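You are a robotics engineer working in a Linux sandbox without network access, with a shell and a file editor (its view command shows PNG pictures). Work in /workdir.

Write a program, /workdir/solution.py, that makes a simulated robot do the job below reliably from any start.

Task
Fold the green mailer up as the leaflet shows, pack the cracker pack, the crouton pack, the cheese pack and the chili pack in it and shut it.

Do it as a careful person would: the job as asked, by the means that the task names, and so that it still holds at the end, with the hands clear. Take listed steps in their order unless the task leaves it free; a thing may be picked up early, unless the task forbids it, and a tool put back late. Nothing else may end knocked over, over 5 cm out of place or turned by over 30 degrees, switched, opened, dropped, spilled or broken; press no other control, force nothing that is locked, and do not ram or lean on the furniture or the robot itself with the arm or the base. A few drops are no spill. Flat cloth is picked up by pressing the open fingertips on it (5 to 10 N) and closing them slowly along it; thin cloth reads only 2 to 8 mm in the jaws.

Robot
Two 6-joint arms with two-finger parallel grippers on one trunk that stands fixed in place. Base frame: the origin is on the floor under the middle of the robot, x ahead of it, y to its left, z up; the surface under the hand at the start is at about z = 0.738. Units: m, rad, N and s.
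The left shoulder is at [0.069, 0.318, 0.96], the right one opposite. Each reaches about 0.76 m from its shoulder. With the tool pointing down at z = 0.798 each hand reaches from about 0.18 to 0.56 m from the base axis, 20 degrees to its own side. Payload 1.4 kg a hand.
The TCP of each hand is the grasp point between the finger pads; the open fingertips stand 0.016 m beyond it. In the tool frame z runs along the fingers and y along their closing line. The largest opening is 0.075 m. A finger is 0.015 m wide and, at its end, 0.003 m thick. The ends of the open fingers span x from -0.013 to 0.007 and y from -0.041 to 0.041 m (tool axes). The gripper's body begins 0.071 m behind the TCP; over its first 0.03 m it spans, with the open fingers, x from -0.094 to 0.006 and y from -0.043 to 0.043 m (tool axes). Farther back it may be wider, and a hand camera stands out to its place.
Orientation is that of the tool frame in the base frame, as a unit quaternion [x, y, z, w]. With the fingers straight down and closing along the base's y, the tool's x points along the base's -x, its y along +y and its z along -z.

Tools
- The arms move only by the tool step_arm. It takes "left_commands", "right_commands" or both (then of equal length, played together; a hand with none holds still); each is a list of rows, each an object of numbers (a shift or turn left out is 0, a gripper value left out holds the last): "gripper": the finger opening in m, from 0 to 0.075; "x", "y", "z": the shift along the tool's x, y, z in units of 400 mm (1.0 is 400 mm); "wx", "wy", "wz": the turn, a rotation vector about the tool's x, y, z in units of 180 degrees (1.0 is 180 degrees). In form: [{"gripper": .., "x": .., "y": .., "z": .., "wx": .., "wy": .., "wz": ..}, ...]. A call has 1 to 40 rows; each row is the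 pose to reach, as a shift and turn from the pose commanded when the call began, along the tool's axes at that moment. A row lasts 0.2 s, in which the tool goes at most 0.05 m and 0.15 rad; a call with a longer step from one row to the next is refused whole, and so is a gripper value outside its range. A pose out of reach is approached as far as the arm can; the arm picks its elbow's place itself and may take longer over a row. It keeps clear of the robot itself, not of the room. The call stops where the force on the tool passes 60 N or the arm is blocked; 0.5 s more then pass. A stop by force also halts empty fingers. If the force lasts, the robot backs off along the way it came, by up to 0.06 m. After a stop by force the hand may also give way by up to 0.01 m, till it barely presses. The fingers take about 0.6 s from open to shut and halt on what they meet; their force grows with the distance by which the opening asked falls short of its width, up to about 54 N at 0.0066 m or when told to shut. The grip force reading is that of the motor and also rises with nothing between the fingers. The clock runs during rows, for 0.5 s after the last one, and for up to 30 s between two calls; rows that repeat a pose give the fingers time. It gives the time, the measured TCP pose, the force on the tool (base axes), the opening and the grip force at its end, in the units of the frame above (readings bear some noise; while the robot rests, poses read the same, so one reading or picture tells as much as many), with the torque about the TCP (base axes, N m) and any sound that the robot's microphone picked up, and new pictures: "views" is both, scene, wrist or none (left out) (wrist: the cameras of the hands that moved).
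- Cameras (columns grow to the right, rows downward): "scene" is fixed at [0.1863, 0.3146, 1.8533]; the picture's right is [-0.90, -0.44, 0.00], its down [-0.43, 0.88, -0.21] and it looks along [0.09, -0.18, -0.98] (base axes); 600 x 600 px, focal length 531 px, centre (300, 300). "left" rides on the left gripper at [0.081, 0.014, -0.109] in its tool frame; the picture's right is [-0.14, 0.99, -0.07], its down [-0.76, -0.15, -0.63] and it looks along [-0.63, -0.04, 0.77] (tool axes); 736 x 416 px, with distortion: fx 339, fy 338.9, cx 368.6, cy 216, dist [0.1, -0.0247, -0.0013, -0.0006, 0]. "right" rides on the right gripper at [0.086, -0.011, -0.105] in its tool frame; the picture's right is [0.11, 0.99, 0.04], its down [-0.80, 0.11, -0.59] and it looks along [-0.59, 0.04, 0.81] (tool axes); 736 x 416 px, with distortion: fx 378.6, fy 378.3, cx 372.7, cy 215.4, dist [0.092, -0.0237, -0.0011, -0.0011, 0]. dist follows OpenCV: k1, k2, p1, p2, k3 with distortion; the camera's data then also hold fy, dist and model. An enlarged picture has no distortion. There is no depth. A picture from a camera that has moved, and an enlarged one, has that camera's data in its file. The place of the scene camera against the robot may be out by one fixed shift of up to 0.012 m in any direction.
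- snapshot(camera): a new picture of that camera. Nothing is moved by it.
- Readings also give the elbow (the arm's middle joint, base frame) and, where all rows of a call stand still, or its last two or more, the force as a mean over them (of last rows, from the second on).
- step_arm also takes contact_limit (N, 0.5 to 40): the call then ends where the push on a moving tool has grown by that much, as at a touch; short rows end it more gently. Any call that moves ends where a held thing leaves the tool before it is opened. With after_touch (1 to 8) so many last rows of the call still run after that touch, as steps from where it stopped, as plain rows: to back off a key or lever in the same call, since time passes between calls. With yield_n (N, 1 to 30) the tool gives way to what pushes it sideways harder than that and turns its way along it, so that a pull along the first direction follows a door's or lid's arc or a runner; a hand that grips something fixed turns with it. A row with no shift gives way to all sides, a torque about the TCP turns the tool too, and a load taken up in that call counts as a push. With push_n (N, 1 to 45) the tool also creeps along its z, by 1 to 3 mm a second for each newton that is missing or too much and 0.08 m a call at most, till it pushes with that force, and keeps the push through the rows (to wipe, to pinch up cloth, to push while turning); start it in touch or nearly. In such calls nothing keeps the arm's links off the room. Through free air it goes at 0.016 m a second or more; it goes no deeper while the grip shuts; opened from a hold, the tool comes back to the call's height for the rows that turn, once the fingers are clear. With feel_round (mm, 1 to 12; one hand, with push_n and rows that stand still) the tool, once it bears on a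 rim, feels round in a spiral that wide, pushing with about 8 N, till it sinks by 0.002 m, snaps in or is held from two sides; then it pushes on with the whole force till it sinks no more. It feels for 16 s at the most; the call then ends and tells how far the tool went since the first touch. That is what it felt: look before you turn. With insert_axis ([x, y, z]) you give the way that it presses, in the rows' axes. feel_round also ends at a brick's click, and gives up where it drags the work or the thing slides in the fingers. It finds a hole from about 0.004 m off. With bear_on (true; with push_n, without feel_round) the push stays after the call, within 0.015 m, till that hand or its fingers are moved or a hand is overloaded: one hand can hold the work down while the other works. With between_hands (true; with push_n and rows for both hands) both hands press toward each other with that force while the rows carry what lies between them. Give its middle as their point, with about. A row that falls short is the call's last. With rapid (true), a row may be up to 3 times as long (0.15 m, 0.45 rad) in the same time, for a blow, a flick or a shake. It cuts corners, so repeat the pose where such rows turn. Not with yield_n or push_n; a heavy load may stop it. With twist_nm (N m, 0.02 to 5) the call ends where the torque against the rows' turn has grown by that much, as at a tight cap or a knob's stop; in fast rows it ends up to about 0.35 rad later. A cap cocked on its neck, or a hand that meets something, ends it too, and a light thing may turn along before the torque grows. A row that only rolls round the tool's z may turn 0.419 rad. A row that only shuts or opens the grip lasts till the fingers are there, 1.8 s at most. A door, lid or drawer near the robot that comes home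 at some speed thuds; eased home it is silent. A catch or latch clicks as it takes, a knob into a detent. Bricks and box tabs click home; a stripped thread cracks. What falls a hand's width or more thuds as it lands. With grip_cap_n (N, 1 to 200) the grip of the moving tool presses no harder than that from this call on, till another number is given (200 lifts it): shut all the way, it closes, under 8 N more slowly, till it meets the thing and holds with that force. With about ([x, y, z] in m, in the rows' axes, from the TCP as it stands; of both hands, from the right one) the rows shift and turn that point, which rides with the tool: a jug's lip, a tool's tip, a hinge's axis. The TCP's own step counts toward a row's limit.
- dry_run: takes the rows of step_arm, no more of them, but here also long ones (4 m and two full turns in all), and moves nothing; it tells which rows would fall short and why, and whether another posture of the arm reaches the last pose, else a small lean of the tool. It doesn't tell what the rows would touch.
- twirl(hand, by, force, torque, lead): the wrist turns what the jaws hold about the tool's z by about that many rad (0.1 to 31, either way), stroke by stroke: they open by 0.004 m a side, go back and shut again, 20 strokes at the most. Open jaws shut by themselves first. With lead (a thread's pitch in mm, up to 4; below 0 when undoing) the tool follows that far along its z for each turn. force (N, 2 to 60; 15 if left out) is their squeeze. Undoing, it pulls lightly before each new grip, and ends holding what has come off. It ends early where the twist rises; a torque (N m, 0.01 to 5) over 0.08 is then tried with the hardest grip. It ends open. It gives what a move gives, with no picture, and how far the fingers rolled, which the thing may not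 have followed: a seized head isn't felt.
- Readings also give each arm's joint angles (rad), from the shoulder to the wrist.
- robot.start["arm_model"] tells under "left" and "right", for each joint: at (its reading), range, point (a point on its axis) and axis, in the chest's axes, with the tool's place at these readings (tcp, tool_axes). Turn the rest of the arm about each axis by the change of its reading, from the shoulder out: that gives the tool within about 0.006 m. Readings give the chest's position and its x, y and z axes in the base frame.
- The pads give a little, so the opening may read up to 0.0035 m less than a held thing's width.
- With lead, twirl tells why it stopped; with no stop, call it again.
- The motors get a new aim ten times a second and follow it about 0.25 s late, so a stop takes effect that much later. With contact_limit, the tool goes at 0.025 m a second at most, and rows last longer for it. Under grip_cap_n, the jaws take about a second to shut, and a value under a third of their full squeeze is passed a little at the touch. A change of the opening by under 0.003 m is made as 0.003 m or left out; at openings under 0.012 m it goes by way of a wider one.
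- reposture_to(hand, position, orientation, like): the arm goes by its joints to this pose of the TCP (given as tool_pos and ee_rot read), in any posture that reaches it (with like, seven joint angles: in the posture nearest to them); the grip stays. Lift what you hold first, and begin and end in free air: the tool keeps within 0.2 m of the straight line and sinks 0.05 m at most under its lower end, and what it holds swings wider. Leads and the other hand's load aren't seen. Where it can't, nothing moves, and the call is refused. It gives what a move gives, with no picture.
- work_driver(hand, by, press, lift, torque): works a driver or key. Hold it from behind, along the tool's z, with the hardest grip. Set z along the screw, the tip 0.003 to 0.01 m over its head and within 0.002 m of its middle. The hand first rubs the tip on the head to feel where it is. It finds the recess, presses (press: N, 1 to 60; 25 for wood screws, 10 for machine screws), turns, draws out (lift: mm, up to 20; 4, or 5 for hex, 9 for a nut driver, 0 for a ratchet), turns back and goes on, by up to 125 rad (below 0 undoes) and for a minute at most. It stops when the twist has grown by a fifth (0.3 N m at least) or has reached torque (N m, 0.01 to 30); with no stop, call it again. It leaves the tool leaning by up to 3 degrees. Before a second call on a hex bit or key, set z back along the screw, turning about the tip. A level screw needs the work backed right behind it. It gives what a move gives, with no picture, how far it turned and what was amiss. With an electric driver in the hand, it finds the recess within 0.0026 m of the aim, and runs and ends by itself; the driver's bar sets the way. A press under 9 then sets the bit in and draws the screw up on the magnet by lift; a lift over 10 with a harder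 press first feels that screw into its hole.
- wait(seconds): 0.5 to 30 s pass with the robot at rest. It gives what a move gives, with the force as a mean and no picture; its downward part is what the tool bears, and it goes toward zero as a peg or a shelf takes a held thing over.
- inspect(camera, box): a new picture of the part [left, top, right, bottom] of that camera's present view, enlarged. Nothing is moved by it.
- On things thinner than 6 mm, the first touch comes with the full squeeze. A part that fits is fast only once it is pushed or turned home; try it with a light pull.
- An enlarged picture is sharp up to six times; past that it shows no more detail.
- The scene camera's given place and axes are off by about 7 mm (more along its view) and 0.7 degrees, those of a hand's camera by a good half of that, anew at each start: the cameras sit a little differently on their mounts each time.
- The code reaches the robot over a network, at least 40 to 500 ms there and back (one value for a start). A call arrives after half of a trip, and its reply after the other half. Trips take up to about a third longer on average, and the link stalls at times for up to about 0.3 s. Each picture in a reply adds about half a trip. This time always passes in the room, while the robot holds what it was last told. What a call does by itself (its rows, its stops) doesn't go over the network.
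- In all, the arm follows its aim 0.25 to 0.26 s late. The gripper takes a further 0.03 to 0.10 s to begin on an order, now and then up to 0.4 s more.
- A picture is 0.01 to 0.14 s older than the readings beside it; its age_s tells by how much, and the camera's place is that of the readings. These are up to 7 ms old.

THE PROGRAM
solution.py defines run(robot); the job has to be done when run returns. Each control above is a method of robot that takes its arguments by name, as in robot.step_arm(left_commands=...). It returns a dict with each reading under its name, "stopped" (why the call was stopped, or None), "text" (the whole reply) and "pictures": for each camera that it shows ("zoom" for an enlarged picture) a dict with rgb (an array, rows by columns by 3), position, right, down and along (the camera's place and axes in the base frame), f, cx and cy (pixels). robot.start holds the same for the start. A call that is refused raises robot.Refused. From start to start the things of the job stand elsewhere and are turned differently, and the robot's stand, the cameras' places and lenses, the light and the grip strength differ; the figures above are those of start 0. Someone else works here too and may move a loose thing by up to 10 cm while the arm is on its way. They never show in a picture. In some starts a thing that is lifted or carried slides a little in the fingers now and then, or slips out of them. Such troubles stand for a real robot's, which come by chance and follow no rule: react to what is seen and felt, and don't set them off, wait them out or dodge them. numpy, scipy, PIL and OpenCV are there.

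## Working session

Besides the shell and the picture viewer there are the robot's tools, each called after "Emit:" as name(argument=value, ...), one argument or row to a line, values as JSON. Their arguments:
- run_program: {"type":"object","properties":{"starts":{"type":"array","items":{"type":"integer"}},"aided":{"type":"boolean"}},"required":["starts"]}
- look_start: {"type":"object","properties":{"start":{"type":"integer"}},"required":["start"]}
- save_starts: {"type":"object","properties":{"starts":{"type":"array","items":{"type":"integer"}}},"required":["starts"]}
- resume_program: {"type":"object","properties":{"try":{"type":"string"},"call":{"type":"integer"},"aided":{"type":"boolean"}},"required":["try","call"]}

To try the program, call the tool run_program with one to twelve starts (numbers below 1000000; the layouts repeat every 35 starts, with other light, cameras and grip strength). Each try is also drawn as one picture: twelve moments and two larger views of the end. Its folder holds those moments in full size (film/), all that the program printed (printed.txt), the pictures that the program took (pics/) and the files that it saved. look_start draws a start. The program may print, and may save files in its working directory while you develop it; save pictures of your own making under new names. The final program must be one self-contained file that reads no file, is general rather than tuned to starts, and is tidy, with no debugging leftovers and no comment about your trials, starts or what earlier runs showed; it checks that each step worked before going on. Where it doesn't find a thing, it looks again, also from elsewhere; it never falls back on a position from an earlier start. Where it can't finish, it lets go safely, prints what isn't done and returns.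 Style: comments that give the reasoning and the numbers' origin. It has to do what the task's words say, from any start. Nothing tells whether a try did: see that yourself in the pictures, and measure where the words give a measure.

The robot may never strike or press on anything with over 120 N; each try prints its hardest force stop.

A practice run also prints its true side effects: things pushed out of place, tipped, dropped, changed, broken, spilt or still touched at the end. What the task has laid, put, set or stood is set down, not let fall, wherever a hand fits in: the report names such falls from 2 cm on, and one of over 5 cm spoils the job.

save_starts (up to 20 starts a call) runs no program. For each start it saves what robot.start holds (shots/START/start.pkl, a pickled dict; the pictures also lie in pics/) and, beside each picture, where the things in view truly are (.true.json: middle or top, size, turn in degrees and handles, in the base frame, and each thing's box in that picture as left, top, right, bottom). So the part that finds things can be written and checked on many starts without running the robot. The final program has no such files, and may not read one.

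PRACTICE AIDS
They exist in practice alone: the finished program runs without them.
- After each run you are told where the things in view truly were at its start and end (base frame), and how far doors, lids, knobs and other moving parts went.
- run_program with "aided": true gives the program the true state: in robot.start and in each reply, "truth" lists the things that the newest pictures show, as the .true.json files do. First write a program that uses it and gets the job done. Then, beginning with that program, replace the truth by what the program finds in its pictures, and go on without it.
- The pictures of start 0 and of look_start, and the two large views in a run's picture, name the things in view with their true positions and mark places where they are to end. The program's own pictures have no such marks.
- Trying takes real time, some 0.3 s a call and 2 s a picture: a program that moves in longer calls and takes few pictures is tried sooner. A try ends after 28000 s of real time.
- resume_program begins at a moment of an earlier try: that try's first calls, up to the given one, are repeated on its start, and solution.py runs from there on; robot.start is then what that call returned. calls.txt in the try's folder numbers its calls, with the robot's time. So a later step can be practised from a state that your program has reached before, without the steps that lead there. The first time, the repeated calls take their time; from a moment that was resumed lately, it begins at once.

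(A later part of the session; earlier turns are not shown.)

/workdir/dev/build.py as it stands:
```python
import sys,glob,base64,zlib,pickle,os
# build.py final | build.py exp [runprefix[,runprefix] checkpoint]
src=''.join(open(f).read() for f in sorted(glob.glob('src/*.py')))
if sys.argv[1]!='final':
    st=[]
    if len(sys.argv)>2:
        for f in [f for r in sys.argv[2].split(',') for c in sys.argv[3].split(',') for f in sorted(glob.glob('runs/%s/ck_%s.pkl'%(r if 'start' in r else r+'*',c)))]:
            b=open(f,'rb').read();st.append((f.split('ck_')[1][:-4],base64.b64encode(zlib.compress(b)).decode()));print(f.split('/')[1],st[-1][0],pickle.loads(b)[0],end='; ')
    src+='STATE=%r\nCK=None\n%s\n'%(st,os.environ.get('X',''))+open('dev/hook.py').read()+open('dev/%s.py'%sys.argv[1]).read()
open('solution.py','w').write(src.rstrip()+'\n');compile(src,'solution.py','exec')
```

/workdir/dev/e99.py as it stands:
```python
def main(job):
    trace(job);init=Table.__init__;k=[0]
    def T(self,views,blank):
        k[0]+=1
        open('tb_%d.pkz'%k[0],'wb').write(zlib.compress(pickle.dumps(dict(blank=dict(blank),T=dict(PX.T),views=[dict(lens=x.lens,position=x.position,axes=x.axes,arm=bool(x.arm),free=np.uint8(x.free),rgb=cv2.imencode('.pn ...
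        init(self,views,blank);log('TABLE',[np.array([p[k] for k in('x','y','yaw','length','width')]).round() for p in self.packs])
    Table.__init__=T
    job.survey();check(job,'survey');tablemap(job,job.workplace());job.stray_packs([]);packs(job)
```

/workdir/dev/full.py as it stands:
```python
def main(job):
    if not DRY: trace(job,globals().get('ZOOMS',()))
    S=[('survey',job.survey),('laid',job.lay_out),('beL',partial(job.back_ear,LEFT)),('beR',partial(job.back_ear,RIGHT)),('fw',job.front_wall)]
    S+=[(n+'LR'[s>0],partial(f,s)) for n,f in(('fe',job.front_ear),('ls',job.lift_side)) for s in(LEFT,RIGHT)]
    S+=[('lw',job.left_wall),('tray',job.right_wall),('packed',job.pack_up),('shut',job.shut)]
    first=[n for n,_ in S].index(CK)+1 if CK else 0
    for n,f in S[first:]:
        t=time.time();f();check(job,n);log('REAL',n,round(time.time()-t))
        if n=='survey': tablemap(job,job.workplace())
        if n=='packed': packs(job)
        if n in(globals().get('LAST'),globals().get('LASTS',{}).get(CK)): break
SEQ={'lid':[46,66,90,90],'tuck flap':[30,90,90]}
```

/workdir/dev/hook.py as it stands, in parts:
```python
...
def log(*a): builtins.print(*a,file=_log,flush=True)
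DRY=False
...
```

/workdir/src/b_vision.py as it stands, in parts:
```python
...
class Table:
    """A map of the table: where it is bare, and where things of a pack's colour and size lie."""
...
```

```bash
cd /workdir && cat src/d_fold.py
```

```text
# ---------------------------------------------------------------- folding

# Postures of the hand that holds: its lean, how far that is toward the lid, and its roll.
LOW, LEANING, HIGH, STEEP, OUTWARD = (50, 0, 0), (40, 0, 0), (29, 0, 0), (20, 0, 90), (37, 0, 90)
BOARD_GRIP = 50


class Crease:
    """The circle about a crease, in the mailer's frame: out along the flat panel, then up."""

    def __init__(self, centre, out, length, up=UP):
        self.centre, self.out, self.up = np.array(centre, float), np.array(out, float), up
        self.length = length

    def along(self, angle):
        return cos(angle) * self.out + sin(angle) * self.up

    def at(self, angle, radius, behind=0.0):
        return self.centre + radius * self.along(angle) - behind * self.along(angle + 90)

    def angle_of(self, point):
        way = point - self.centre
        return (heading((way @ self.out, way @ self.up)) + 90) % 360 - 90

    def push(self, angle, radius, rest=0.0):
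        """The force that folds it this far from where it rests. A new crease is a spring for 13
        degrees, a folded one for more; past that it yields at 1.2 N mm per mm of its length."""
        share = np.clip((angle - rest) / (13 + 0.8 * rest), 0, 1)
        return 1.2 * self.length / radius * share * self.along(angle + 90)


def front_crease(x):
    return Crease((x, -64, 1.5), (0, -1, 0), 200)


class Folder(Bench):
    """Folds the tray. Card springs back by nearly half, so what has to stand by itself is
    folded well past its place; and the light blank is held down for every fold."""

    def look(self, sides=(LEFT, RIGHT), target=None, also=(), earlier=(), **ranges):
        """Measures where the mailer stands and the named creases, each within its range."""
        self.withdraw(target, sides)
        return self.measure([*earlier, *map(self.rig.view, sides)], also, **ranges)

    def measure(self, views, also=(), **ranges):
        ranges = {name.replace("_", " "): span for name, span in ranges.items()}
        angles = [dict(zip(ranges, values)) for values in product(
            *(np.arange(low, high + 1, 3.0 * len(ranges)) for low, high in ranges.values()))]

        def fit(mailer):
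            mailer = mailer.scanned(views, angles, 4).fitted(views, STANCE + tuple(ranges) + also, (8, 4))
            return mailer.scanned(views, angles, 2).fitted(views, STANCE + tuple(ranges) + also, (4, 2))

        fits = [fit(self.mailer)]
        # A true fit leaves a doubt of 0.1 at most. With more, the mailer may have been moved.
        if fits[0].doubt(views) > 0.13:
            stances = [{name: self.mailer[name] + d for name, d in zip(STANCE, by)}
                       for by in product(range(-120, 121, 30), range(-120, 121, 30), range(-40, 41, 20))]
            fits.append(fit(self.mailer.scanned(views, stances, 12).fitted(views, STANCE, (12, 8))))
        self.mailer = min(fits, key=lambda mailer: mailer.mismatch(views))
        return views

    def square(self, x):
        """The stance square before the robot at this distance, or as near as the table allows."""
        ahead, aside, _ = self.table.ahead
        return dict(x=max(x, 68 + (self.table.edge + 100 * abs(aside)) / ahead), y=0, yaw=-90)

    def hold_down(self, side, point, posture, press=20, tilt=0):
        """Presses the board down at this point, the hand leaning out of the other's way."""
        lean, toward, roll = side * np.array(posture)
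        axes = rx(tilt) @ rz(toward) @ ry(lean) @ downward(roll - toward - 90)
        for _ in range(4):
            aim = self.mailer.aim((*point, BOARD), axes, pace=10)
            self.come_down(side, *[replace(aim, force=-f * UP) for f in (0, 3, press)], height=110)
            self.look([-side])
            if np.linalg.norm(self.mailer.at(*point, BOARD) - aim.tip) < 20:
                return
            self.let_go(side)
            self.look()
        raise Trouble("the mailer won't stay under the hand that holds it")

    def pinch(self, side):
        """Shuts the fingers where they are; tells whether there is board between them."""
        arm = self.arms[side]
        self.rig.go(side, *[replace(arm.aim, grip=0)] * 2, grip_cap_n=BOARD_GRIP)
        return 0.8 < arm.width < 8

    def let_go(self, side):
        arm = self.arms[side]
        if 0.8 < arm.width < 20:
            eased = Aim(*arm.place())
            self.rig.go(side, eased, replace(eased, grip=25))
        if arm.aim.tip[2] < self.mailer["z"] + 150:
            self.lift_off(side, 110 * UP)
        self.withdraw(sides=[side])

    def braced(self, side, *aims, **options):
        """Leads a hand through its aims while the other, which holds the mailer, pushes back:
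        the mailer slides under less than a third of the force that presses it down."""
        hold = self.arms[-side].aim
        backing = [replace(hold, force=hold.force * UP - aim.force * (0.7, 0.7, 0)) for aim in aims]
        return self.rig.move({side: aims, -side: backing}, **options)

    def grip(self, side, aim_at, lead=0, **ranges):
        """Grips a raised panel at aim_at(), coming the last lead mm along the fingers. After a
        miss, it measures the mailer anew."""
        for _ in range(3):
            ready = replace(aim_at(), grip=36 + lead / 4, pace=10)
            before = ready.shifted(-lead * ready.axes[:, 2])
            self.come_down(side, before, ready, height=65 - lead / 2)
            if self.pinch(side):
                return
            self.rig.go(side, ready, before)
            self.let_go(side)
            self.look([side], **ranges)
        raise Trouble("the mailer won't be gripped")

    def prise(self, side, crease, radius, rest, axes):
        """Lifts a panel that lies (nearly) flat, so that it keeps a gap to get under.

        No finger fits under it. The jaws open, and the outer finger's pad, which grips twice as
        well as its back, pushes on the edge toward the crease and takes it up by friction."""
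        def aim(angle, push=6.0, down=0.0, back=0):
            force = bool(push) * crease.push(angle, radius, rest) - push * crease.along(angle)
            return self.mailer.aim(crease.at(angle, radius + back) - pad - depth * UP, axes,
                                   force - down * UP, grip=74, pace=6)

        axes = turn(np.radians(5) * np.cross(UP, crease.out)) @ axes   # the other finger clears
        pad = 37 * axes[:, 1] * np.sign(axes[:, 1] @ crease.out)
        depth = crease.at(rest, radius)[2]
        self.come_down(side, *[aim(rest, 0, 2.5, 7)] * 3, height=45)
        self.braced(side, *[aim(rest, down=down) for down in (2.5, 1, 1)],
                    *map(aim, np.arange(rest + 4, 50, 4)), aim(50), aim(50, 0))
        self.lift_off(side, self.mailer.axes @ (35 * crease.out + 30 * UP))

    def tip_up(self, side, crease, angle):
        """Starts a crease that is too stiff to be prised. The other hand holds the panel down,
        and this one, which grips the mailer, tips all the rest up about the crease."""
        def aim(tilt, share=0):
            spin = turn(np.radians(tilt) * self.mailer.axes @ np.cross(crease.out, UP))
            return replace(level, tip=pivot + spin @ (level.tip - pivot), axes=spin @ level.axes,
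                           force=self.mailer.axes @ crease.push(tilt, lever) * share)

        level, pivot = self.arms[side].aim, self.mailer.at(*crease.centre)
        lever = (self.mailer.local(level.tip) - crease.centre) @ crease.out
        while angle > 35 and self.arms[side].margin(aim(angle, 1)) < 0:
            angle -= 2
        rest = 0.6 * (angle - 12)
        self.rig.go(side, *[aim(tilt, 1) for tilt in np.linspace(0, angle, 8)], *[aim(angle, 1)] * 4,
                    aim((angle + rest) / 2, 0.5), aim(rest + 3))
        self.lift_off(-side, self.mailer.axes @ (70 * -side, 0, 70))
        self.rig.go(side, *map(aim, np.linspace(rest, 0, 4)))
        for hand in (-side, side):
            self.let_go(hand)

    def fold_over(self, side, crease, radius, axes, opening, rest, goal):
        """Pushes a panel that stands off the table over to the goal: with the side of the shut
        fingers or, if they have an opening, with the outer one's pad."""
        def aim(a, point, force, pace):
            grip = opening * np.interp(a, (45, 95), (1, 0.4))
            tipped = rx(np.interp(a, (25, 55), (-tilt, 0)))
            return self.mailer.aim(point - (grip / 2 or -3) * tipped @ crease.out, tipped @ axes, force,
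                                   grip=grip, pace=pace)

        def under(a, back=0):
            """The fingertip hangs past the edge, and pushes against it while it could slip."""
            against = np.interp(a, (35, 65), (2 + crease.length / radius, 0)) * (rest < 45)
            force = crease.push(a, radius, rest) - against * crease.along(a)
            return aim(a, crease.at(a, radius) + (1 + back) * crease.out + depth * axes[:, 2],
                       force * (not back), 10)

        def over(a, gain=1.0):
            return aim(a, crease.at(a, lever, 1.5), gain * crease.push(a, lever, rest), 8)

        # Where the edge lies under 60 mm from the robot's chest, the hand tilts away from that.
        tilt = np.clip((CHEST + 60 - self.mailer.at(*crease.at(rest, radius))[0]) / 1.5, 0, 9)
        lever = radius - 16
        depth = min(crease.at(rest, radius)[2] - opening * sin(tilt), 16)
        before = under(rest, 9 + 0.2 * rest - tilt / 2)
        if not self.come_down(side, before, before, *map(under, np.arange(rest, 85, 10)),
                              *[over(a, 0.8) for a in np.linspace(95, goal, 6)], height=45):
            return
        # The arm is a soft spring, so the force is trimmed till the fingertip is where it belongs.
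        gain = 0.8
        for _ in range(3):
            reached = crease.angle_of(self.mailer.local(self.arms[side].place()[0]))
            lag = np.radians(crease.angle_of(self.mailer.local(over(goal).tip)) - reached) * lever
            gain = np.clip(gain + 0.3 * lag / np.linalg.norm(crease.push(goal, lever)), 0, 3)
            self.rig.go(side, *[over(goal, gain)] * 5)
        self.rig.go(side, *[over(a, gain * share) for a, share in ((goal - 20, 0.6), (100, 0.2))],
                    under(70, 12), under(70, 20).shifted(35 * UP, pace=30))

    def stand_up(self, name, side, hold, fold, wanted, goals, also=(), target=None):
        """Holds the blank by hold() and folds a panel by fold(rest, goal), till it stands at the
        wanted angle by itself. If the farthest goal leaves it short, later steps draw it upright."""
        goal, held = goals[0], None
        for _ in range(10):
            if not held:
                hold()
                held = copy(self.mailer)
            rest = self.mailer[name]
            if rest > 58:
                goal = min(goal + 1.6 * (wanted + 3 - rest), goals[1])
            self.look([side], target, also, fold(rest, goal) or (), **{name: (0, 110)})
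            if self.mailer[name] >= (wanted if goal < goals[1] else 58):
                self.let_go(-side)
                return
            if self.mailer.off(held) > 25:      # it has slid under the hand
                self.let_go(-side)
                self.look(also=also)
                held = None
        raise Trouble(f"the {name} won't stay folded")

    def back_ear(self, side):
        def fold(rest, goal):
            # From 11 degrees on, its edge stands high enough for a fingertip to pass under.
            if rest > 11:
                self.fold_over(side, crease, 59.5, ry(15 * side) @ axes, 0, rest, goal)
            else:
                self.prise(side, crease, 59.5, max(rest, 0), axes)
            # Only a camera inside the crease's line sees the upright ear against the table.
            inside = self.mailer.at(80 * side, 190 - self.mailer["x"], 0)[1]
            self.rig.go(side, *[self.outlook(side, target, inside)] * 2)
            return [self.rig.view(side)]

        crease = Crease((100 * side, 86, 1.5), (side, 0, 0), 59)
        # On a far table the hands reach only if they lean toward the robot.
        tilt = np.interp(self.mailer["x"], (380, 500), (0, 31))
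        axes, target = rx(tilt) @ downward(-90), self.mailer.at(*crease.at(100, 60))
        # The second time, the holding hand has to keep clear of the ear that stands already.
        point, posture = ((0, 86), LEANING) if side == LEFT else ((-55, 86), STEEP)
        hold = partial(self.hold_down, -side, point, posture, tilt=tilt)
        self.stand_up(SIDE_NAME[side] + " back ear", side, hold, fold, 80, (155, 168), target=target)
        self.draw_blank()

    def ear_aim(self, side, angle, lean, press=0, corner=False, **more):
        """The grip on a back ear with the back wall at this angle, leaning toward the robot.

        Its middle is 56 mm from the crease and 52 degrees ahead of the wall. At the upright
        wall, only a grip on the ear's upper corner leaves the front ear room to come down."""
        radius, ahead = (66, 35) if corner else (56, 52)
        crease = Crease((100 * side, 64, 1.5), (0, 1, 0), 200)
        axes = rx(lean) @ downward(-90)
        tip = crease.at(angle + ahead, radius) + axes @ (4, 0, 12)
        return self.mailer.aim(tip, axes, -press * UP, pace=7, **more)

    def ear_lean(self, angle):
        """The least lean at which both hands reach, and keep their sloping side off the lid."""
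        for lean in np.arange(np.clip(angle - 52, -15, 29), 30, 3):
            if all(arm.margin(self.ear_aim(side, angle, lean, corner=angle > 25).shifted(up * UP)) > 0.1
                   for side, arm in self.arms.items() for up in (0, 110)):
                break
        return lean

    def wall_handle(self):
        angle = self.mailer["front wall"]
        return self.mailer.aim(front_crease(-35).at(angle, 41), rx(90 - angle) @ ry(-32) @ downward(180),
                               pace=8)

    def draw_to(self, stance, tolerance, handle, also=()):
        """Draws the mailer to a stance by the grip handle(), if it is more than that far off."""
        for _ in range(3):
            if self.mailer.off(self.mailer.but(stance)) < tolerance:
                return
            self.come_down(LEFT, replace(handle(), grip=36), height=55)
            if self.pinch(LEFT):
                lifted = replace(handle(), force=2 * UP)
                self.mailer = self.mailer.but(stance)
                self.rig.go(LEFT, lifted, replace(handle(), force=2 * UP), handle())
            self.let_go(LEFT)
            self.look(also=also)

    def draw_blank(self):
        """A standing ear is a handle for the way that pushes have left, or that the blank has slid."""
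        stance = {name: self.goal[name] for name in STANCE}
        if self.mailer.off(self.goal) > 30:
            route = [self.mailer, self.mailer.but(stance)]
            if self.clear_way(route, route):
                self.look()
            lean = min(self.ear_lean(0) + 12, 29)       # which reaches 70 mm farther
            self.draw_to(stance, 30, partial(self.ear_aim, LEFT, 0, lean))

    def square_up(self, tolerance, x=WORK_X, also=("lid",)):
        self.draw_to(self.square(x), tolerance, self.wall_handle, also)

    def grip_wall(self, side, out, lean, press):
        """Holds the front wall upright: pushed outward even lightly, it would lose some fold."""
        def aim(angle=None, down=0):
            angle = angle or self.mailer["front wall"]
            axes = rx(90 - angle) @ ry(lean * side) @ downward(90 * side - 90)
            return self.mailer.aim(front_crease(out * side).at(angle, 37), axes, -down * UP, pace=10)

        self.grip(side, aim, 25, front_wall=(30, 110))
        self.rig.go(side, aim(88), aim(88, press))

    def start_crease(self, name, side, crease, hold, take, angle):
        """Tips the mailer up by the hand on this side till the panel stays raised. It keeps 0.6
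        of what it is folded past 12 degrees; half of it will do, less 3 for the soft arm."""
        for more in (0, 4, 7):
            self.hold_down(-side, *hold)
            take()
            self.tip_up(side, crease, angle + more)
            self.look(**{name: (0, 50)})
            if self.mailer[name] > (angle - 12) / 2 - 4:
                return
        raise Trouble(f"the {name} won't come off the table")

    def front_wall(self):
        def hold():
            self.draw_blank()
            self.hold_down(RIGHT, (8, 5), HIGH, 24)

        self.start_crease("front wall", LEFT, Crease((0, -64, 1.5), (0, 1, 0), 200), ((25, -80), OUTWARD),
                          partial(self.grip, LEFT, lambda: self.ear_aim(LEFT, 0, self.ear_lean(0))), 54)
        # With the jaws open, the hand stays 40 mm farther from the robot's chest.
        fold = partial(self.fold_over, LEFT, front_crease(-40), 62.4, ry(-25) @ downward(180), 74)
        # Past 137 degrees its ears would meet the flat side walls.
        self.stand_up("front wall", LEFT, hold, fold, 75, (135, 137))

    def front_ear(self, side):
        """Sweeps the ear round against the standing wall, which the other hand grips."""
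        def hold():
            self.grip_wall(-side, 25, 32, 10)
            self.mailer["front wall"] = 88
            self.look([side], also=("front wall",))

        def sweep(rest, goal):
            def aim(angle, share=1.0):
                return self.mailer.aim(crease.at(angle, 42, 5), axes,
                                       share * crease.push(angle, 42, rest), pace=9)

            stands, wall = self.mailer["front wall"], front_crease(100 * side)
            crease = Crease(wall.at(stands, 20), (side, 0, 0), 59, wall.along(stands + 90))
            # Leaning outward by 43 degrees sets the fingers' sloping edge upright.
            axes = rx(90 - stands) @ ry(43 * side) @ downward(90 * side - 90)
            self.come_down(side, *map(aim, np.linspace(rest - 24, goal, 15)), height=75)
            self.rig.go(side, *[aim(goal)] * 10)
            self.rig.go(side, *[aim(a, (a - 80) / 100) for a in np.linspace(goal, 60, 6)],
                        aim(50).shifted(75 * UP, force=0 * UP, pace=30))

        self.stand_up(SIDE_NAME[side] + " front ear", side, hold, sweep, 80, (152, 180), ("front wall",))
        self.look(also=("front wall",))

    def lift_side(self, side):
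        self.square_up(35, min(self.mailer["x"], WORK_X), ("front wall",))   # never toward the leaflet
        self.start_crease(SIDE_NAME[side] + " outer wall", -side,
                          Crease((103.2 * side, 0, 1.5), (-side, 0, 0), 130), ((130 * side, 20), LOW, 18),
                          partial(self.grip_wall, -side, 50, 40, 0), 45)

    def back_wall(self):
        """Both hands turn the back wall up by its ears, and the right one stays to hold it: with
        its ears in, this wall can't be folded past upright. False if an ear escaped them."""
        def both(*rows, **options):
            self.rig.move({side: [aim(side, *row) for row in rows] for side in self.arms}, **options)

        angle = start = min(self.mailer["back wall"], 80)
        while angle < 83:
            # A stroke turns the hands to a lean of 38 degrees, midway between front ears and lid.
            lean, aim = self.ear_lean(angle), partial(self.ear_aim, corner=angle > 25)
            for side, arm in self.arms.items():
                ready = aim(side, angle, lean, grip=30)
                if angle == start:
                    self.come_down(side, ready, height=45)
                else:
                    loose = replace(arm.aim, force=0 * UP)
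                    self.rig.go(side, loose, replace(loose, grip=30), ready, ready)
                if not self.pinch(side):
                    return False
                self.rig.go(side, aim(side, angle, lean, 4))
            # Once the lid is off the table, they lift the mailer to its place. Pressed, it would jam.
            if angle > 30 and self.mailer.off(self.mailer.but(self.square(WORK_X))) > 5:
                both(*[(angle, lean, -3)] * 2)
                self.mailer.update(self.square(WORK_X))
                both(*[(angle, lean, -3)] * 4)
            turns = np.linspace(0, min(38 - lean, 88 - angle), 6)
            both(*[(angle + a, lean + a, 4) for a in turns])
            angle, lean = angle + turns[-1], lean + turns[-1]
        # In a light grip the ears can turn, so they come down on the floor and don't tip it.
        for press, cap in ((7, 12), (5, BOARD_GRIP)):
            both(*[(91, lean + 93 - angle, press)] * 4, grip_cap_n=cap)
        pinned = self.pin_ears()
        self.let_go(LEFT)
        self.look([LEFT], back_wall=(40, 95), front_wall=(70, 95))
        return pinned

    def ease_back(self, side, crease, gauge, start):
        """Turns a hand about the crease till the angle gauge(tip, axes) is 4 degrees less than at
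        the joint readings start. Friction swallows small moves, so it goes by the readings."""
        arm, pivot = self.arms[side], self.mailer.at(*crease.centre)
        for _ in range(12):
            lack = wrap(gauge(*arm.place(start)) - 4 - gauge(*arm.place()))
            if abs(lack) < 0.8:
                break
            spin = turn(np.radians(np.clip(lack, -2, 2)) * self.mailer.axes @ np.cross(crease.out, UP))
            self.rig.go(side, *[replace(arm.aim, tip=pivot + spin @ (arm.aim.tip - pivot),
                                        axes=arm.aim.axes if arm.aim.grip else spin @ arm.aim.axes)] * 2)

    def pin_ears(self):
        """The right hand holds both walls: its rail bears the front ear down, and its fingertips
        grip the back one. A side wall closes only between walls at 85 to 90 degrees, so each is
        turned till its ears stand on the floor, at 92, and eased back from there."""
        def aim(angle, press):
            # The rail's edge lies on the ear 22 mm from the wall: 64 mm from the wall's crease
            # and 20 degrees ahead of it.
            axes = rx(54) @ downward(-90)
            return self.mailer.aim(front.at(angle + 20, 64) - axes @ RAIL, axes,
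                                   -press * front.along(min(angle, 90) + 10), grip=30, pace=5, at=RAIL)

        def by_rail(tip, axes):
            return front.angle_of(self.mailer.local(tip + axes @ RAIL))

        def by_grip(_, axes):
            return back.angle_of(back.centre + axes[:, 2] @ self.mailer.axes)

        front, back = front_crease(99), Crease((-100, 64, 1.5), (0, 1, 0), 200)
        arm, stands, upright = self.arms[RIGHT], self.mailer["front wall"], self.arms[LEFT].read
        loose = replace(arm.aim, force=0 * UP)
        self.rig.go(RIGHT, loose, replace(loose, grip=30), aim(stands, 0).shifted(8 * UP),
                    aim(stands, 7), aim(stands, 7), aim(97, 7), aim(97, 7))
        self.ease_back(RIGHT, front, by_rail, arm.read)
        self.ease_back(LEFT, back, by_grip, upright)
        return self.pinch(RIGHT)

    def roll_side(self, side):
        """Raises the outer wall, rolls the inner one over the ears and squeezes its tabs home.

        The shut hand comes under the flap tilted, and opens as it lifts, so that its upper finger
        folds the inner wall over. Then it turns upright about the lower finger, which backs the
        outer wall, and slides down."""
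        def aim(out, up, tilt, grip, inward, down, **more):
            axes = ry(tilt * side) @ rx(47) @ downward(-90)      # leaning clear of the lid
            tip = np.array([side * (103.2 + out), 25, up]) + side * grip / 2 * axes[:, 1]
            return self.mailer.aim(tip, axes, (-side * inward, 0, -down), grip=grip, pace=7, **more)

        def bear(opening, press):
            return aim(opening / 2 - 3.4 if opening < 10 else 2, 12, 0, opening, 0, press, at=RAIL)

        path = [aim(*row) for row in (
            (160, 12, 50, 0, 0, 0), (112, 12, 50, 0, 0.5, 0), (90, 55, 50, 0, 1, -0.8),
            (65, 62, 50, 36, 1.5, -0.5), (45, 50, 50, 60, 2, 0), (2, 48, 50, 60, 2.5, 1.5),
            (2, 48, 35, 50, 2.5, 2.5), (2, 46, 20, 45, 2, 3.5), (2, 35, 10, 42, 1.5, 3.5),
            (2, 20, 0, 42, 1.5, 2))]
        arm, clicks = self.arms[side], self.rig.clicks
        self.come_down(side, path[0], height=80)
        self.braced(side, *path, *[bear(42, 22)] * 3, bear(36, 15))
        for press in (25, 30, 35):
            # The tabs scrape the floor and have to lift the inner wall by 2 mm, which the pads'
            # friction hinders. Each squeeze gains some; the double wall reads 9 mm at last.
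            for _ in range(10):
                self.braced(side, *[bear(min(arm.width + 8, 30), 8)] * 3, *[bear(0, 8)] * 3,
                            *[bear(0, 3)] * 3, grip_cap_n=200)
                if arm.width < 10.5:
                    break
            self.braced(side, *[bear(0, press)] * 4, *[bear(20, press)] * 3, grip_cap_n=4)
            if self.rig.clicks > clicks:
                self.rig.go(side, bear(0, 10), bear(0, 10), grip_cap_n=BOARD_GRIP)
                self.mailer.update({f"{SIDE_NAME[side]} {part}": 90 for part in (
                    "outer wall", "wall top", "inner wall", "front ear", "back ear")})
                return True
        self.braced(side, *path[::-1])
        self.lift_off(side, 90 * UP)
        return False

    def loose_walls(self, *sides):
        return tuple(f"{SIDE_NAME[side]} {part}" for side in sides
                     for part in ("outer wall", "wall top", "inner wall"))

    def left_wall(self):
        """Sets the back wall up and locks it with the left wall, on which the left hand stays."""
        for least in (82, 82, 81, 79):      # the cameras tell the walls' angles within 3 degrees
            self.look(also=self.loose_walls(LEFT, RIGHT) + ("front wall",), back_wall=(0, 75))
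            if (self.back_wall() and min(self.mailer["front wall"], self.mailer["back wall"]) > least
                    and self.roll_side(LEFT)):
                self.mailer.update({"front wall": 88, "back wall": 88})
                self.let_go(RIGHT)
                return
            for side in self.arms:
                self.let_go(side)
        raise Trouble("the left wall's tabs won't click home")

    def right_wall(self):
        for _ in range(3):
            self.look([RIGHT], also=self.loose_walls(RIGHT)[1:] + ("lid",), right_outer_wall=(0, 60))
            if self.roll_side(RIGHT):
                for side in self.arms:
                    self.let_go(side)
                self.look(also=("lid",))
                return
        raise Trouble("the right wall's tabs won't click home")

    def fold_tray(self):
        self.back_ear(LEFT)
        self.back_ear(RIGHT)
        self.front_wall()
        self.front_ear(LEFT)
        self.front_ear(RIGHT)
        self.lift_side(LEFT)
        self.lift_side(RIGHT)
        self.left_wall()
        self.right_wall()
```

```bash
cd /workdir && cat src/e_pack.py src/f_shut.py
```

```text
# ---------------------------------------------------------------- packing

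class Packer(Folder):
    """Lays the packs flat in the tray, their lengths along it: the larger two at the back and
    the smaller two before them. That leaves room at the walls for the lid's wings and flap."""

    def berth(self, pack, side, column):
        """The aim that sets the pack down. Even the longest then ends 9 mm short of the wing.

        The hand leans toward the robot, or its wrist would meet the standing lid: in the back
        row by tilting the pack on its front edge. There it also leans to its own side, so that
        its pads hold the pack 3 mm that way from the tips."""
        if pack["endwise"]:
            return self.mailer.aim((37 * column, -21, BOARD + 5), rx(20) @ downward(-90))
        edge = (42 * column - 3 * side, 57 - pack["width"], BOARD)
        return self.mailer.aim(edge + rx(20) @ (0, pack["width"] / 2, 5),
                               rx(20) @ ry(20 * side) @ downward(90 * side - 90))

    def stow(self, pack, column):
        """Carries the pack to its berth and marks it as stowed, unless it slips out on the way."""
        def hover(x, **more):
            tip = self.mailer.at(x, -25 * pack["endwise"], 88)
            return replace(self.berth(pack, side, column), tip=tip, pace=25, **more)

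        side, _ = self.pick(pack, [(20, pack["endwise"])])
        arm = self.arms[side]
        rise = 80 if distance(pack, self.mailer) < 200 else 25
        if not (self.carry(pack, side, arm.aim.shifted(rise * UP), hover(210 * side, swing=True))
                and self.carry(pack, side, *[hover(40 * column)] * 2)):
            return
        self.measure([self.rig.view(hand) for hand in self.arms])
        berth = self.berth(pack, side, column)
        if not self.carry(pack, side, hover(40 * column),
                          *[berth.shifted(self.mailer.axes @ (0, -6, 28), pace=15)] * 2):
            return
        self.rig.settle(side)
        self.set_down(side, berth, arm.width + 12)
        self.rig.go(side, hover(40 * column, grip=arm.aim.grip), hover(190 * side, grip=arm.aim.grip))
        pack.update(x=berth.tip[0], y=berth.tip[1], yaw=self.mailer["yaw"], stowed=True)

    def covers_floor(self, pack, views):
        """Whether some view shows mostly other than green board where the pack is to lie."""
        shapes = [pack.draw(view) * view.free for view in views]
        return any(np.sum(shape * (1 - view.mask)) > 0.55 * shape.sum() > 100
                   for shape, view in zip(shapes, views))

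    def put_in(self, pack, column):
        for _ in range(6):
            pack["stowed"] = False
            if not self.in_tray(pack):
                self.square_up(45)
            try:
                self.stow(pack, column)
            except Trouble:
                if self.load or not self.in_tray(pack):
                    raise
                print("A pack slipped over the tray and can't be taken up again; it stays where it fell.")
                pack["fallen"] = True
            for side in self.arms:
                self.let_go(side)
            views = self.look(also=("lid",))
            if pack["fallen"] or pack["stowed"] and self.covers_floor(pack, views):
                return
        raise Trouble("a pack won't stay in the fingers")

    def pack_up(self):
        self.packs.sort(key=lambda pack: -pack.area)
        for endwise, row in enumerate((self.packs[:2], self.packs[2:])):
            for column, pack in zip((LEFT, RIGHT), sorted(row, key=lambda pack: -pack["y"])):
                pack["endwise"] = endwise
                self.put_in(pack, column)


# ---------------------------------------------------------------- shutting

RIM = 66.0                             # the height of the tray's walls
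HINGE = Crease((0, 64, 64.6), UP, 184, np.array([0.0, -1.0, 0.0]))      # of the lid
SHUT_X = 460       # any nearer, the hands that turn the lid would bring their cameras to the chest


def flap_edge(lid, flap):
    """The middle of the tuck flap's free edge at these angles."""
    return HINGE.at(lid, 124.6) + 58 * HINGE.along(lid + flap)


def flat_on(lean):
    """Axes of the left hand that turn its fingers' flat side to the tray, leaning off it."""
    return rx(lean) @ ry(-35) @ downward(180)


class Closer(Packer):
    """Shuts the lid with its wings and its tuck flap inside. The right hand holds the mailer,
    and the left one works near it, or the mailer would swivel."""

    def side_views(self, sides):
        """Views in which the lid and its flap show in profile."""
        def beside(side):
            return self.mailer.aim((200 * side, -80, 150), ry(25 * side) @ downward(90 * side - 90),
                                   grip=75, swing=True, pace=40)

        self.rig.move({side: [beside(side)] * 2 for side in sides})
        return [self.rig.view(side) for side in sides]

    def wing_aim(self, side, wing, lid, press=0, **more):
        """The aim that grips a wing by its corner. The hand stands 38 degrees off the crease, which
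        its sloping side must not cross, and leans 77 at most, or its camera meets the table."""
        folded = rx(lid) @ rz(-side * wing)
        axes = folded @ ry(min(38, 77 - lid) * side) @ downward(90 * side - 90)
        tip = HINGE.centre + (92.2 * side, 0, 0) + folded @ (40 * side, 0, 90) + axes @ (3, 0, 10)
        return self.mailer.aim(tip, axes, -press * UP, pace=6, **more)

    def take_wing(self, side):
        name = SIDE_NAME[side] + " lid wing"
        self.grip(side, lambda: self.wing_aim(side, self.mailer[name], self.mailer["lid"]),
                  lid=(0, 40), **{name: (0, 90)})
        return self.mailer[name]

    def leave_wing(self, side):
        eased = Aim(*self.arms[side].place(), pace=8)
        self.rig.go(side, eased, replace(eased, grip=20))
        self.rig.go(side, *[eased.shifted(self.mailer.axes @ by, grip=20) for by in (
            (0, -32, 10), (50 * side, -32, 15), (110 * side, -20, 70))])

    def wings_in(self):
        """Both hands fold the wings and by them bring the lid half down, where they enter the
        tray. The right one stays, as the lid would spring up again."""
        def both(*rows, **options):
            self.rig.move({side: [self.wing_aim(side, max(wing, start[side]), *row) for wing, *row in rows]
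                           for side in self.arms}, **options)

        self.square_up(20)
        for _ in range(3):
            start = {side: self.take_wing(side) for side in (RIGHT, LEFT)}
            # It is lifted a little on the way to its place; dragged by its lid, it would tip over.
            both(*[(wing, 0, 0.5) for wing in np.linspace(0, 95, 9)], (95, 0, -4), (95, 0, -4))
            self.mailer.update({"left lid wing": 89, "right lid wing": 89}, **self.square(SHUT_X))
            both(*[(95, 0, -4)] * 3, (95, 0, 0), (95, 10, 2), (95, 20, 2), (95, 30, 3))
            # For the last of the way the grip is light, so that the wings can turn in it.
            both((95, 30, 3), (94, 40, 4), *[(92, 52, 5)] * 10, grip_cap_n=5)
            self.pinch(RIGHT)
            self.leave_wing(LEFT)
            self.look([LEFT], earlier=self.side_views([LEFT]), lid=(0, 70))
            # A wing that comes down on a wall stops the lid before 30 degrees.
            if self.mailer["lid"] > 36:
                return
            self.leave_wing(RIGHT)
            self.look(lid=(0, 40), left_lid_wing=(30, 90), right_lid_wing=(30, 90))
        raise Trouble("the lid's wings won't enter the tray")

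    def lid_aim(self, lid, press, x=60, radius=98):
        """The right fingertips bear on the lid. Pushing straight down they would slide off it,
        and square to it they would shove the mailer away; so they push in between."""
        return self.mailer.aim(HINGE.at(lid, radius, 2) + (x, 0, 0), ry(40) @ downward(-90),
                               press * HINGE.along(150 + lid / 3), pace=5)

    def lower_lid(self):
        """Half open, the lid is too steep to be pressed on. So the left hand draws it down by
        its flap, and only then hands it over to the right fingertips."""
        def aim(lid, press=0):
            slope = lid - max(lid - 46, 0) * 0.3      # a flap bent ahead would tip the mailer
            tip = HINGE.at(lid, 124.6) + 30 * HINGE.along(slope) + (-45, 0, 0)
            return self.mailer.aim(tip, rx(slope) @ ry(-25) @ downward(180), -press * UP, pace=6)

        self.grip(LEFT, lambda: aim(self.mailer["lid"] - 2), 52, lid=(30, 70))
        self.leave_wing(RIGHT)
        self.rig.go(LEFT, *[aim(lid, 3) for lid in np.linspace(self.mailer["lid"], 70, 4)])
        self.look([RIGHT], lid=(50, 85))
        self.come_down(RIGHT, *[self.lid_aim(self.mailer["lid"] - 2, f) for f in (0, 3, 3)], height=75)
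        loose = Aim(*self.arms[LEFT].place(), pace=10)
        self.rig.go(LEFT, loose, replace(loose, grip=50), loose.shifted(-52 * loose.axes[:, 2], grip=50),
                    loose.shifted(self.mailer.axes @ (-100, -45, 60), grip=50, pace=25))

    def bend_flap(self):
        """The left hand bends the flap down over the front wall, which breaks its crease. That
        levers the lid's front up, so the right hand holds the lid down near its hinge."""
        def aim(angle, share=1.3):      # an unbroken crease takes more than it yields at
            return self.mailer.aim(edge.at(angle, 38, 4), flat_on(10), share * edge.push(angle, 38), pace=6)

        edge, hold = Crease((35, -65.5, 64), (0, -1, 0), 175, -UP), partial(self.lid_aim, radius=40)
        self.rig.go(RIGHT, *[self.lid_aim(a, 4) for a in np.linspace(self.mailer["lid"], 88, 4)],
                    *[self.lid_aim(*row) for row in ((90, 9), (90, 9), (88, 3), (72, 1), (55, 0))],
                    *[hold(*row) for row in ((35, 0), (35, 0), (65, 2), (80, 8), (90, 20), (90, 20))])
        self.look([LEFT], lid=(60, 92))
        self.come_down(LEFT, aim(-18), height=60)
        self.braced(LEFT, *map(aim, np.linspace(0, 60, 6)), aim(60), aim(60))
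        self.braced(LEFT, aim(40, 0.4), aim(0))
        self.rig.go(LEFT, aim(-18).shifted(self.mailer.axes @ (-80, -40, 70), pace=20))
        self.withdraw(sides=[LEFT])
        self.rig.go(RIGHT, hold(85, 5), hold(65, 1), hold(35, 0))
        self.let_go(RIGHT)

    def flap_seen(self, sides=(LEFT, RIGHT)):
        """Where the flap's edge is."""
        self.measure(self.side_views(sides), lid=(35, 95), tuck_flap=(4, 112))
        return flap_edge(self.mailer["lid"], self.mailer["tuck flap"])

    def raise_lid(self):
        """Lifts the lid by the flap's edge, which leans on the side of the left fingers."""
        def aim(lid, push, back=0):
            _, y, z = flap_edge(lid, self.mailer["tuck flap"])
            return self.mailer.aim((38, y + 2 - back, max(z - 24, 10)), flat_on(30),
                                   (0, push, push / 2), pace=6)

        lids = [lid for lid in np.arange(self.mailer["lid"], 40, -2)
                if flap_edge(lid, self.mailer["tuck flap"])[2] < 128]
        self.come_down(LEFT, aim(lids[0], 0, 42), height=90)
        self.braced(LEFT, aim(lids[0], 0, 6), *map(aim, lids, np.linspace(2.5, 1, len(lids))))
        self.lift_off(LEFT, self.mailer.axes @ (-60, -55, 60))

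    def shoehorn(self):
        """Folds the flap under by its edge, with the side of the left fingers, and sets these just
        inside the front wall, where they will guide it down."""
        def aim(y, z, lean, push, lift=0.0, x=45):
            return self.mailer.aim((x, y, z), flat_on(lean), (0, push, lift), pace=5)

        _, y, z = flap_edge(self.mailer["lid"], self.mailer["tuck flap"]) - (0, 4, 16)
        self.come_down(LEFT, aim(y - 18, z, 0, 0, x=68), height=70)
        # The crease yields at 3.7 N square to the flap's edge, or at half of that if it has been
        # folded under before. End on, it takes more at first.
        push = np.interp(self.mailer["tuck flap"], (33, 48), (3.4, 1.8))
        self.braced(LEFT, aim(y, z, 0, 0.6 * push, x=68), aim(y + 8, z - 2, 0, 1.5 * push, -1, x=68),
                    aim(-78, 82, 10, 1.2 * push, x=62))
        for _ in range(4):
            self.braced(LEFT, *[aim(-50, 78, 17, push, 0.3)] * 2)
            lag = -50 - self.mailer.local(self.arms[LEFT].place()[0])[1]
            if lag < 2.5:
                break
            push += min(0.25 * lag, 2)
        self.braced(LEFT, aim(-50, 60, 17, push, -0.5), *[aim(-51, 48, 17, push - 1, -1.5)] * 2,
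                    *[aim(-55, 48, 22, 0, -1)] * 3)
        self.lift_off(RIGHT, self.mailer.axes @ (40, 0, 100))

    def tuck_in(self, edge):
        rim = self.mailer.aim((99, 0, RIM), ry(40) @ downward(-90), pace=10)
        self.rig.go(RIGHT, rim.shifted(rim.axes @ (0, 0, -70), swing=True, pace=40))
        self.come_down(RIGHT, *[replace(rim, force=-f * UP) for f in (0, 3, 25)], height=12)
        # The lid has to rise as the flap is pushed under it. For that the flap's edge must stand
        # 35 mm higher than the lid's crease, and the wings' friction may keep it lower.
        for _ in range(3):
            if edge[2] < 100:
                self.raise_lid()
                edge = self.flap_seen([LEFT])
        self.shoehorn()
        # At 72 degrees the flap is 20 mm down in the tray, and the fingers must make room.
        self.come_down(RIGHT, *[self.lid_aim(*row, 67) for row in (
            (54, 0), (62, 4), (68, 6), (72, 7), (72, 7))], height=45)
        # The fingertip lags by up to 10 degrees, and by more if the flap has caught on something.
        # It stays where it has met the lid, or it would swivel the mailer as that comes free.
        touch = self.mailer.local(self.arms[RIGHT].place()[0])
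        press = partial(self.lid_aim, x=touch[0], radius=np.hypot(*(touch - HINGE.centre)[1:]))
        entered = HINGE.angle_of(touch) > 58
        self.rig.move({LEFT: [Aim(*self.arms[LEFT].place(), pace=6)],
                       RIGHT: [press(72, 6) if entered else press(HINGE.angle_of(touch), 5)]})
        horn = self.arms[LEFT].aim
        self.rig.go(LEFT, horn.shifted(self.mailer.axes @ (0, -14, 40), force=2 * UP),
                    horn.shifted(self.mailer.axes @ (0, -60, 55), pace=12),
                    horn.shifted(self.mailer.axes @ (-70, -60, 100), pace=25))
        if entered:
            self.rig.go(RIGHT, press(82, 7), *[press(90, 9)] * 3)
        self.let_go(RIGHT)

    def shut(self):
        self.wings_in()
        self.lower_lid()
        self.bend_flap()
        pressed = False
        for _ in range(7):
            edge = self.flap_seen()
            if edge[1] < -72 or edge[2] > RIM - 10:         # not in the tray
                self.tuck_in(edge)
                pressed = False
            elif pressed and self.mailer["lid"] > 87:
                self.withdraw()
                return
            else:
                self.come_down(RIGHT, *[self.lid_aim(a, f, 0) for a, f in (
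                    (78, 0), (88, 4), (90, 15), (90, 15))], height=50)
                self.let_go(RIGHT)
                pressed = True
        raise Trouble("the lid won't stay shut")


# ---------------------------------------------------------------- the job

class Job(Closer):
    def steps(self):
        return [("finding the mailer and the packs", self.survey),
                ("laying the mailer out", self.lay_out),
                ("folding the mailer up", self.fold_tray),
                ("packing the four packs", self.pack_up),
                ("shutting the lid", self.shut)]

    def give_up(self):
        """Puts back what is held and takes the hands away, as far as they can still be moved."""
        for side, arm in self.arms.items():
            with suppress(Trouble, self.rig.robot.Refused):
                if self.load and self.load[0] == side:
                    home = self.load[1]
                    self.rig.go(side, arm.aim.shifted(80 * UP), home.shifted(80 * UP, swing=True))
                    self.set_down(side, home, 75)
                self.let_go(side)


def run(robot):
    job = Job(robot)
    steps = job.steps()
    for done, (_, step) in enumerate(steps):
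        try:
            step()
        except (Trouble, robot.Refused) as trouble:
            job.give_up()
            print(f"Stopped, as {trouble}. Not done: {', '.join(what for what, _ in steps[done:])}.")
            return
    print("The mailer is folded, packed and shut.")
```

```bash
cd /workdir && python3 - <<'E'
s=open('dev/full.py').read()
if 'tb_' not in s:
    s=s.replace("    S=[('survey'","""    init=Table.__init__;k=[0]
    def TB(self,views,blank):
        k[0]+=1
        open('tb_%d.pkz'%k[0],'wb').write(zlib.compress(pickle.dumps(dict(blank=dict(blank),T=dict(PX.T),views=[dict(lens=x.lens,position=x.position,axes=x.axes,arm=bool(x.arm),free=np.uint8(x.free),rgb=cv2.imencode('.png',x.rgb)[1]) for x in views]))))
        init(self,views,blank);log('TABLE',[np.array([p[k] for k in('x','y','yaw','length','width')]).round() for p in self.packs])
    if not DRY: Table.__init__=TB
    S=[('survey'""",1)
open('dev/full.py','w').write(s)
E
python3 dev/build.py full; cp -r src tmp/src_100; df -h . | tail -1
```

```text
/dev/vda        252G  8.1G   74G  10% /
```

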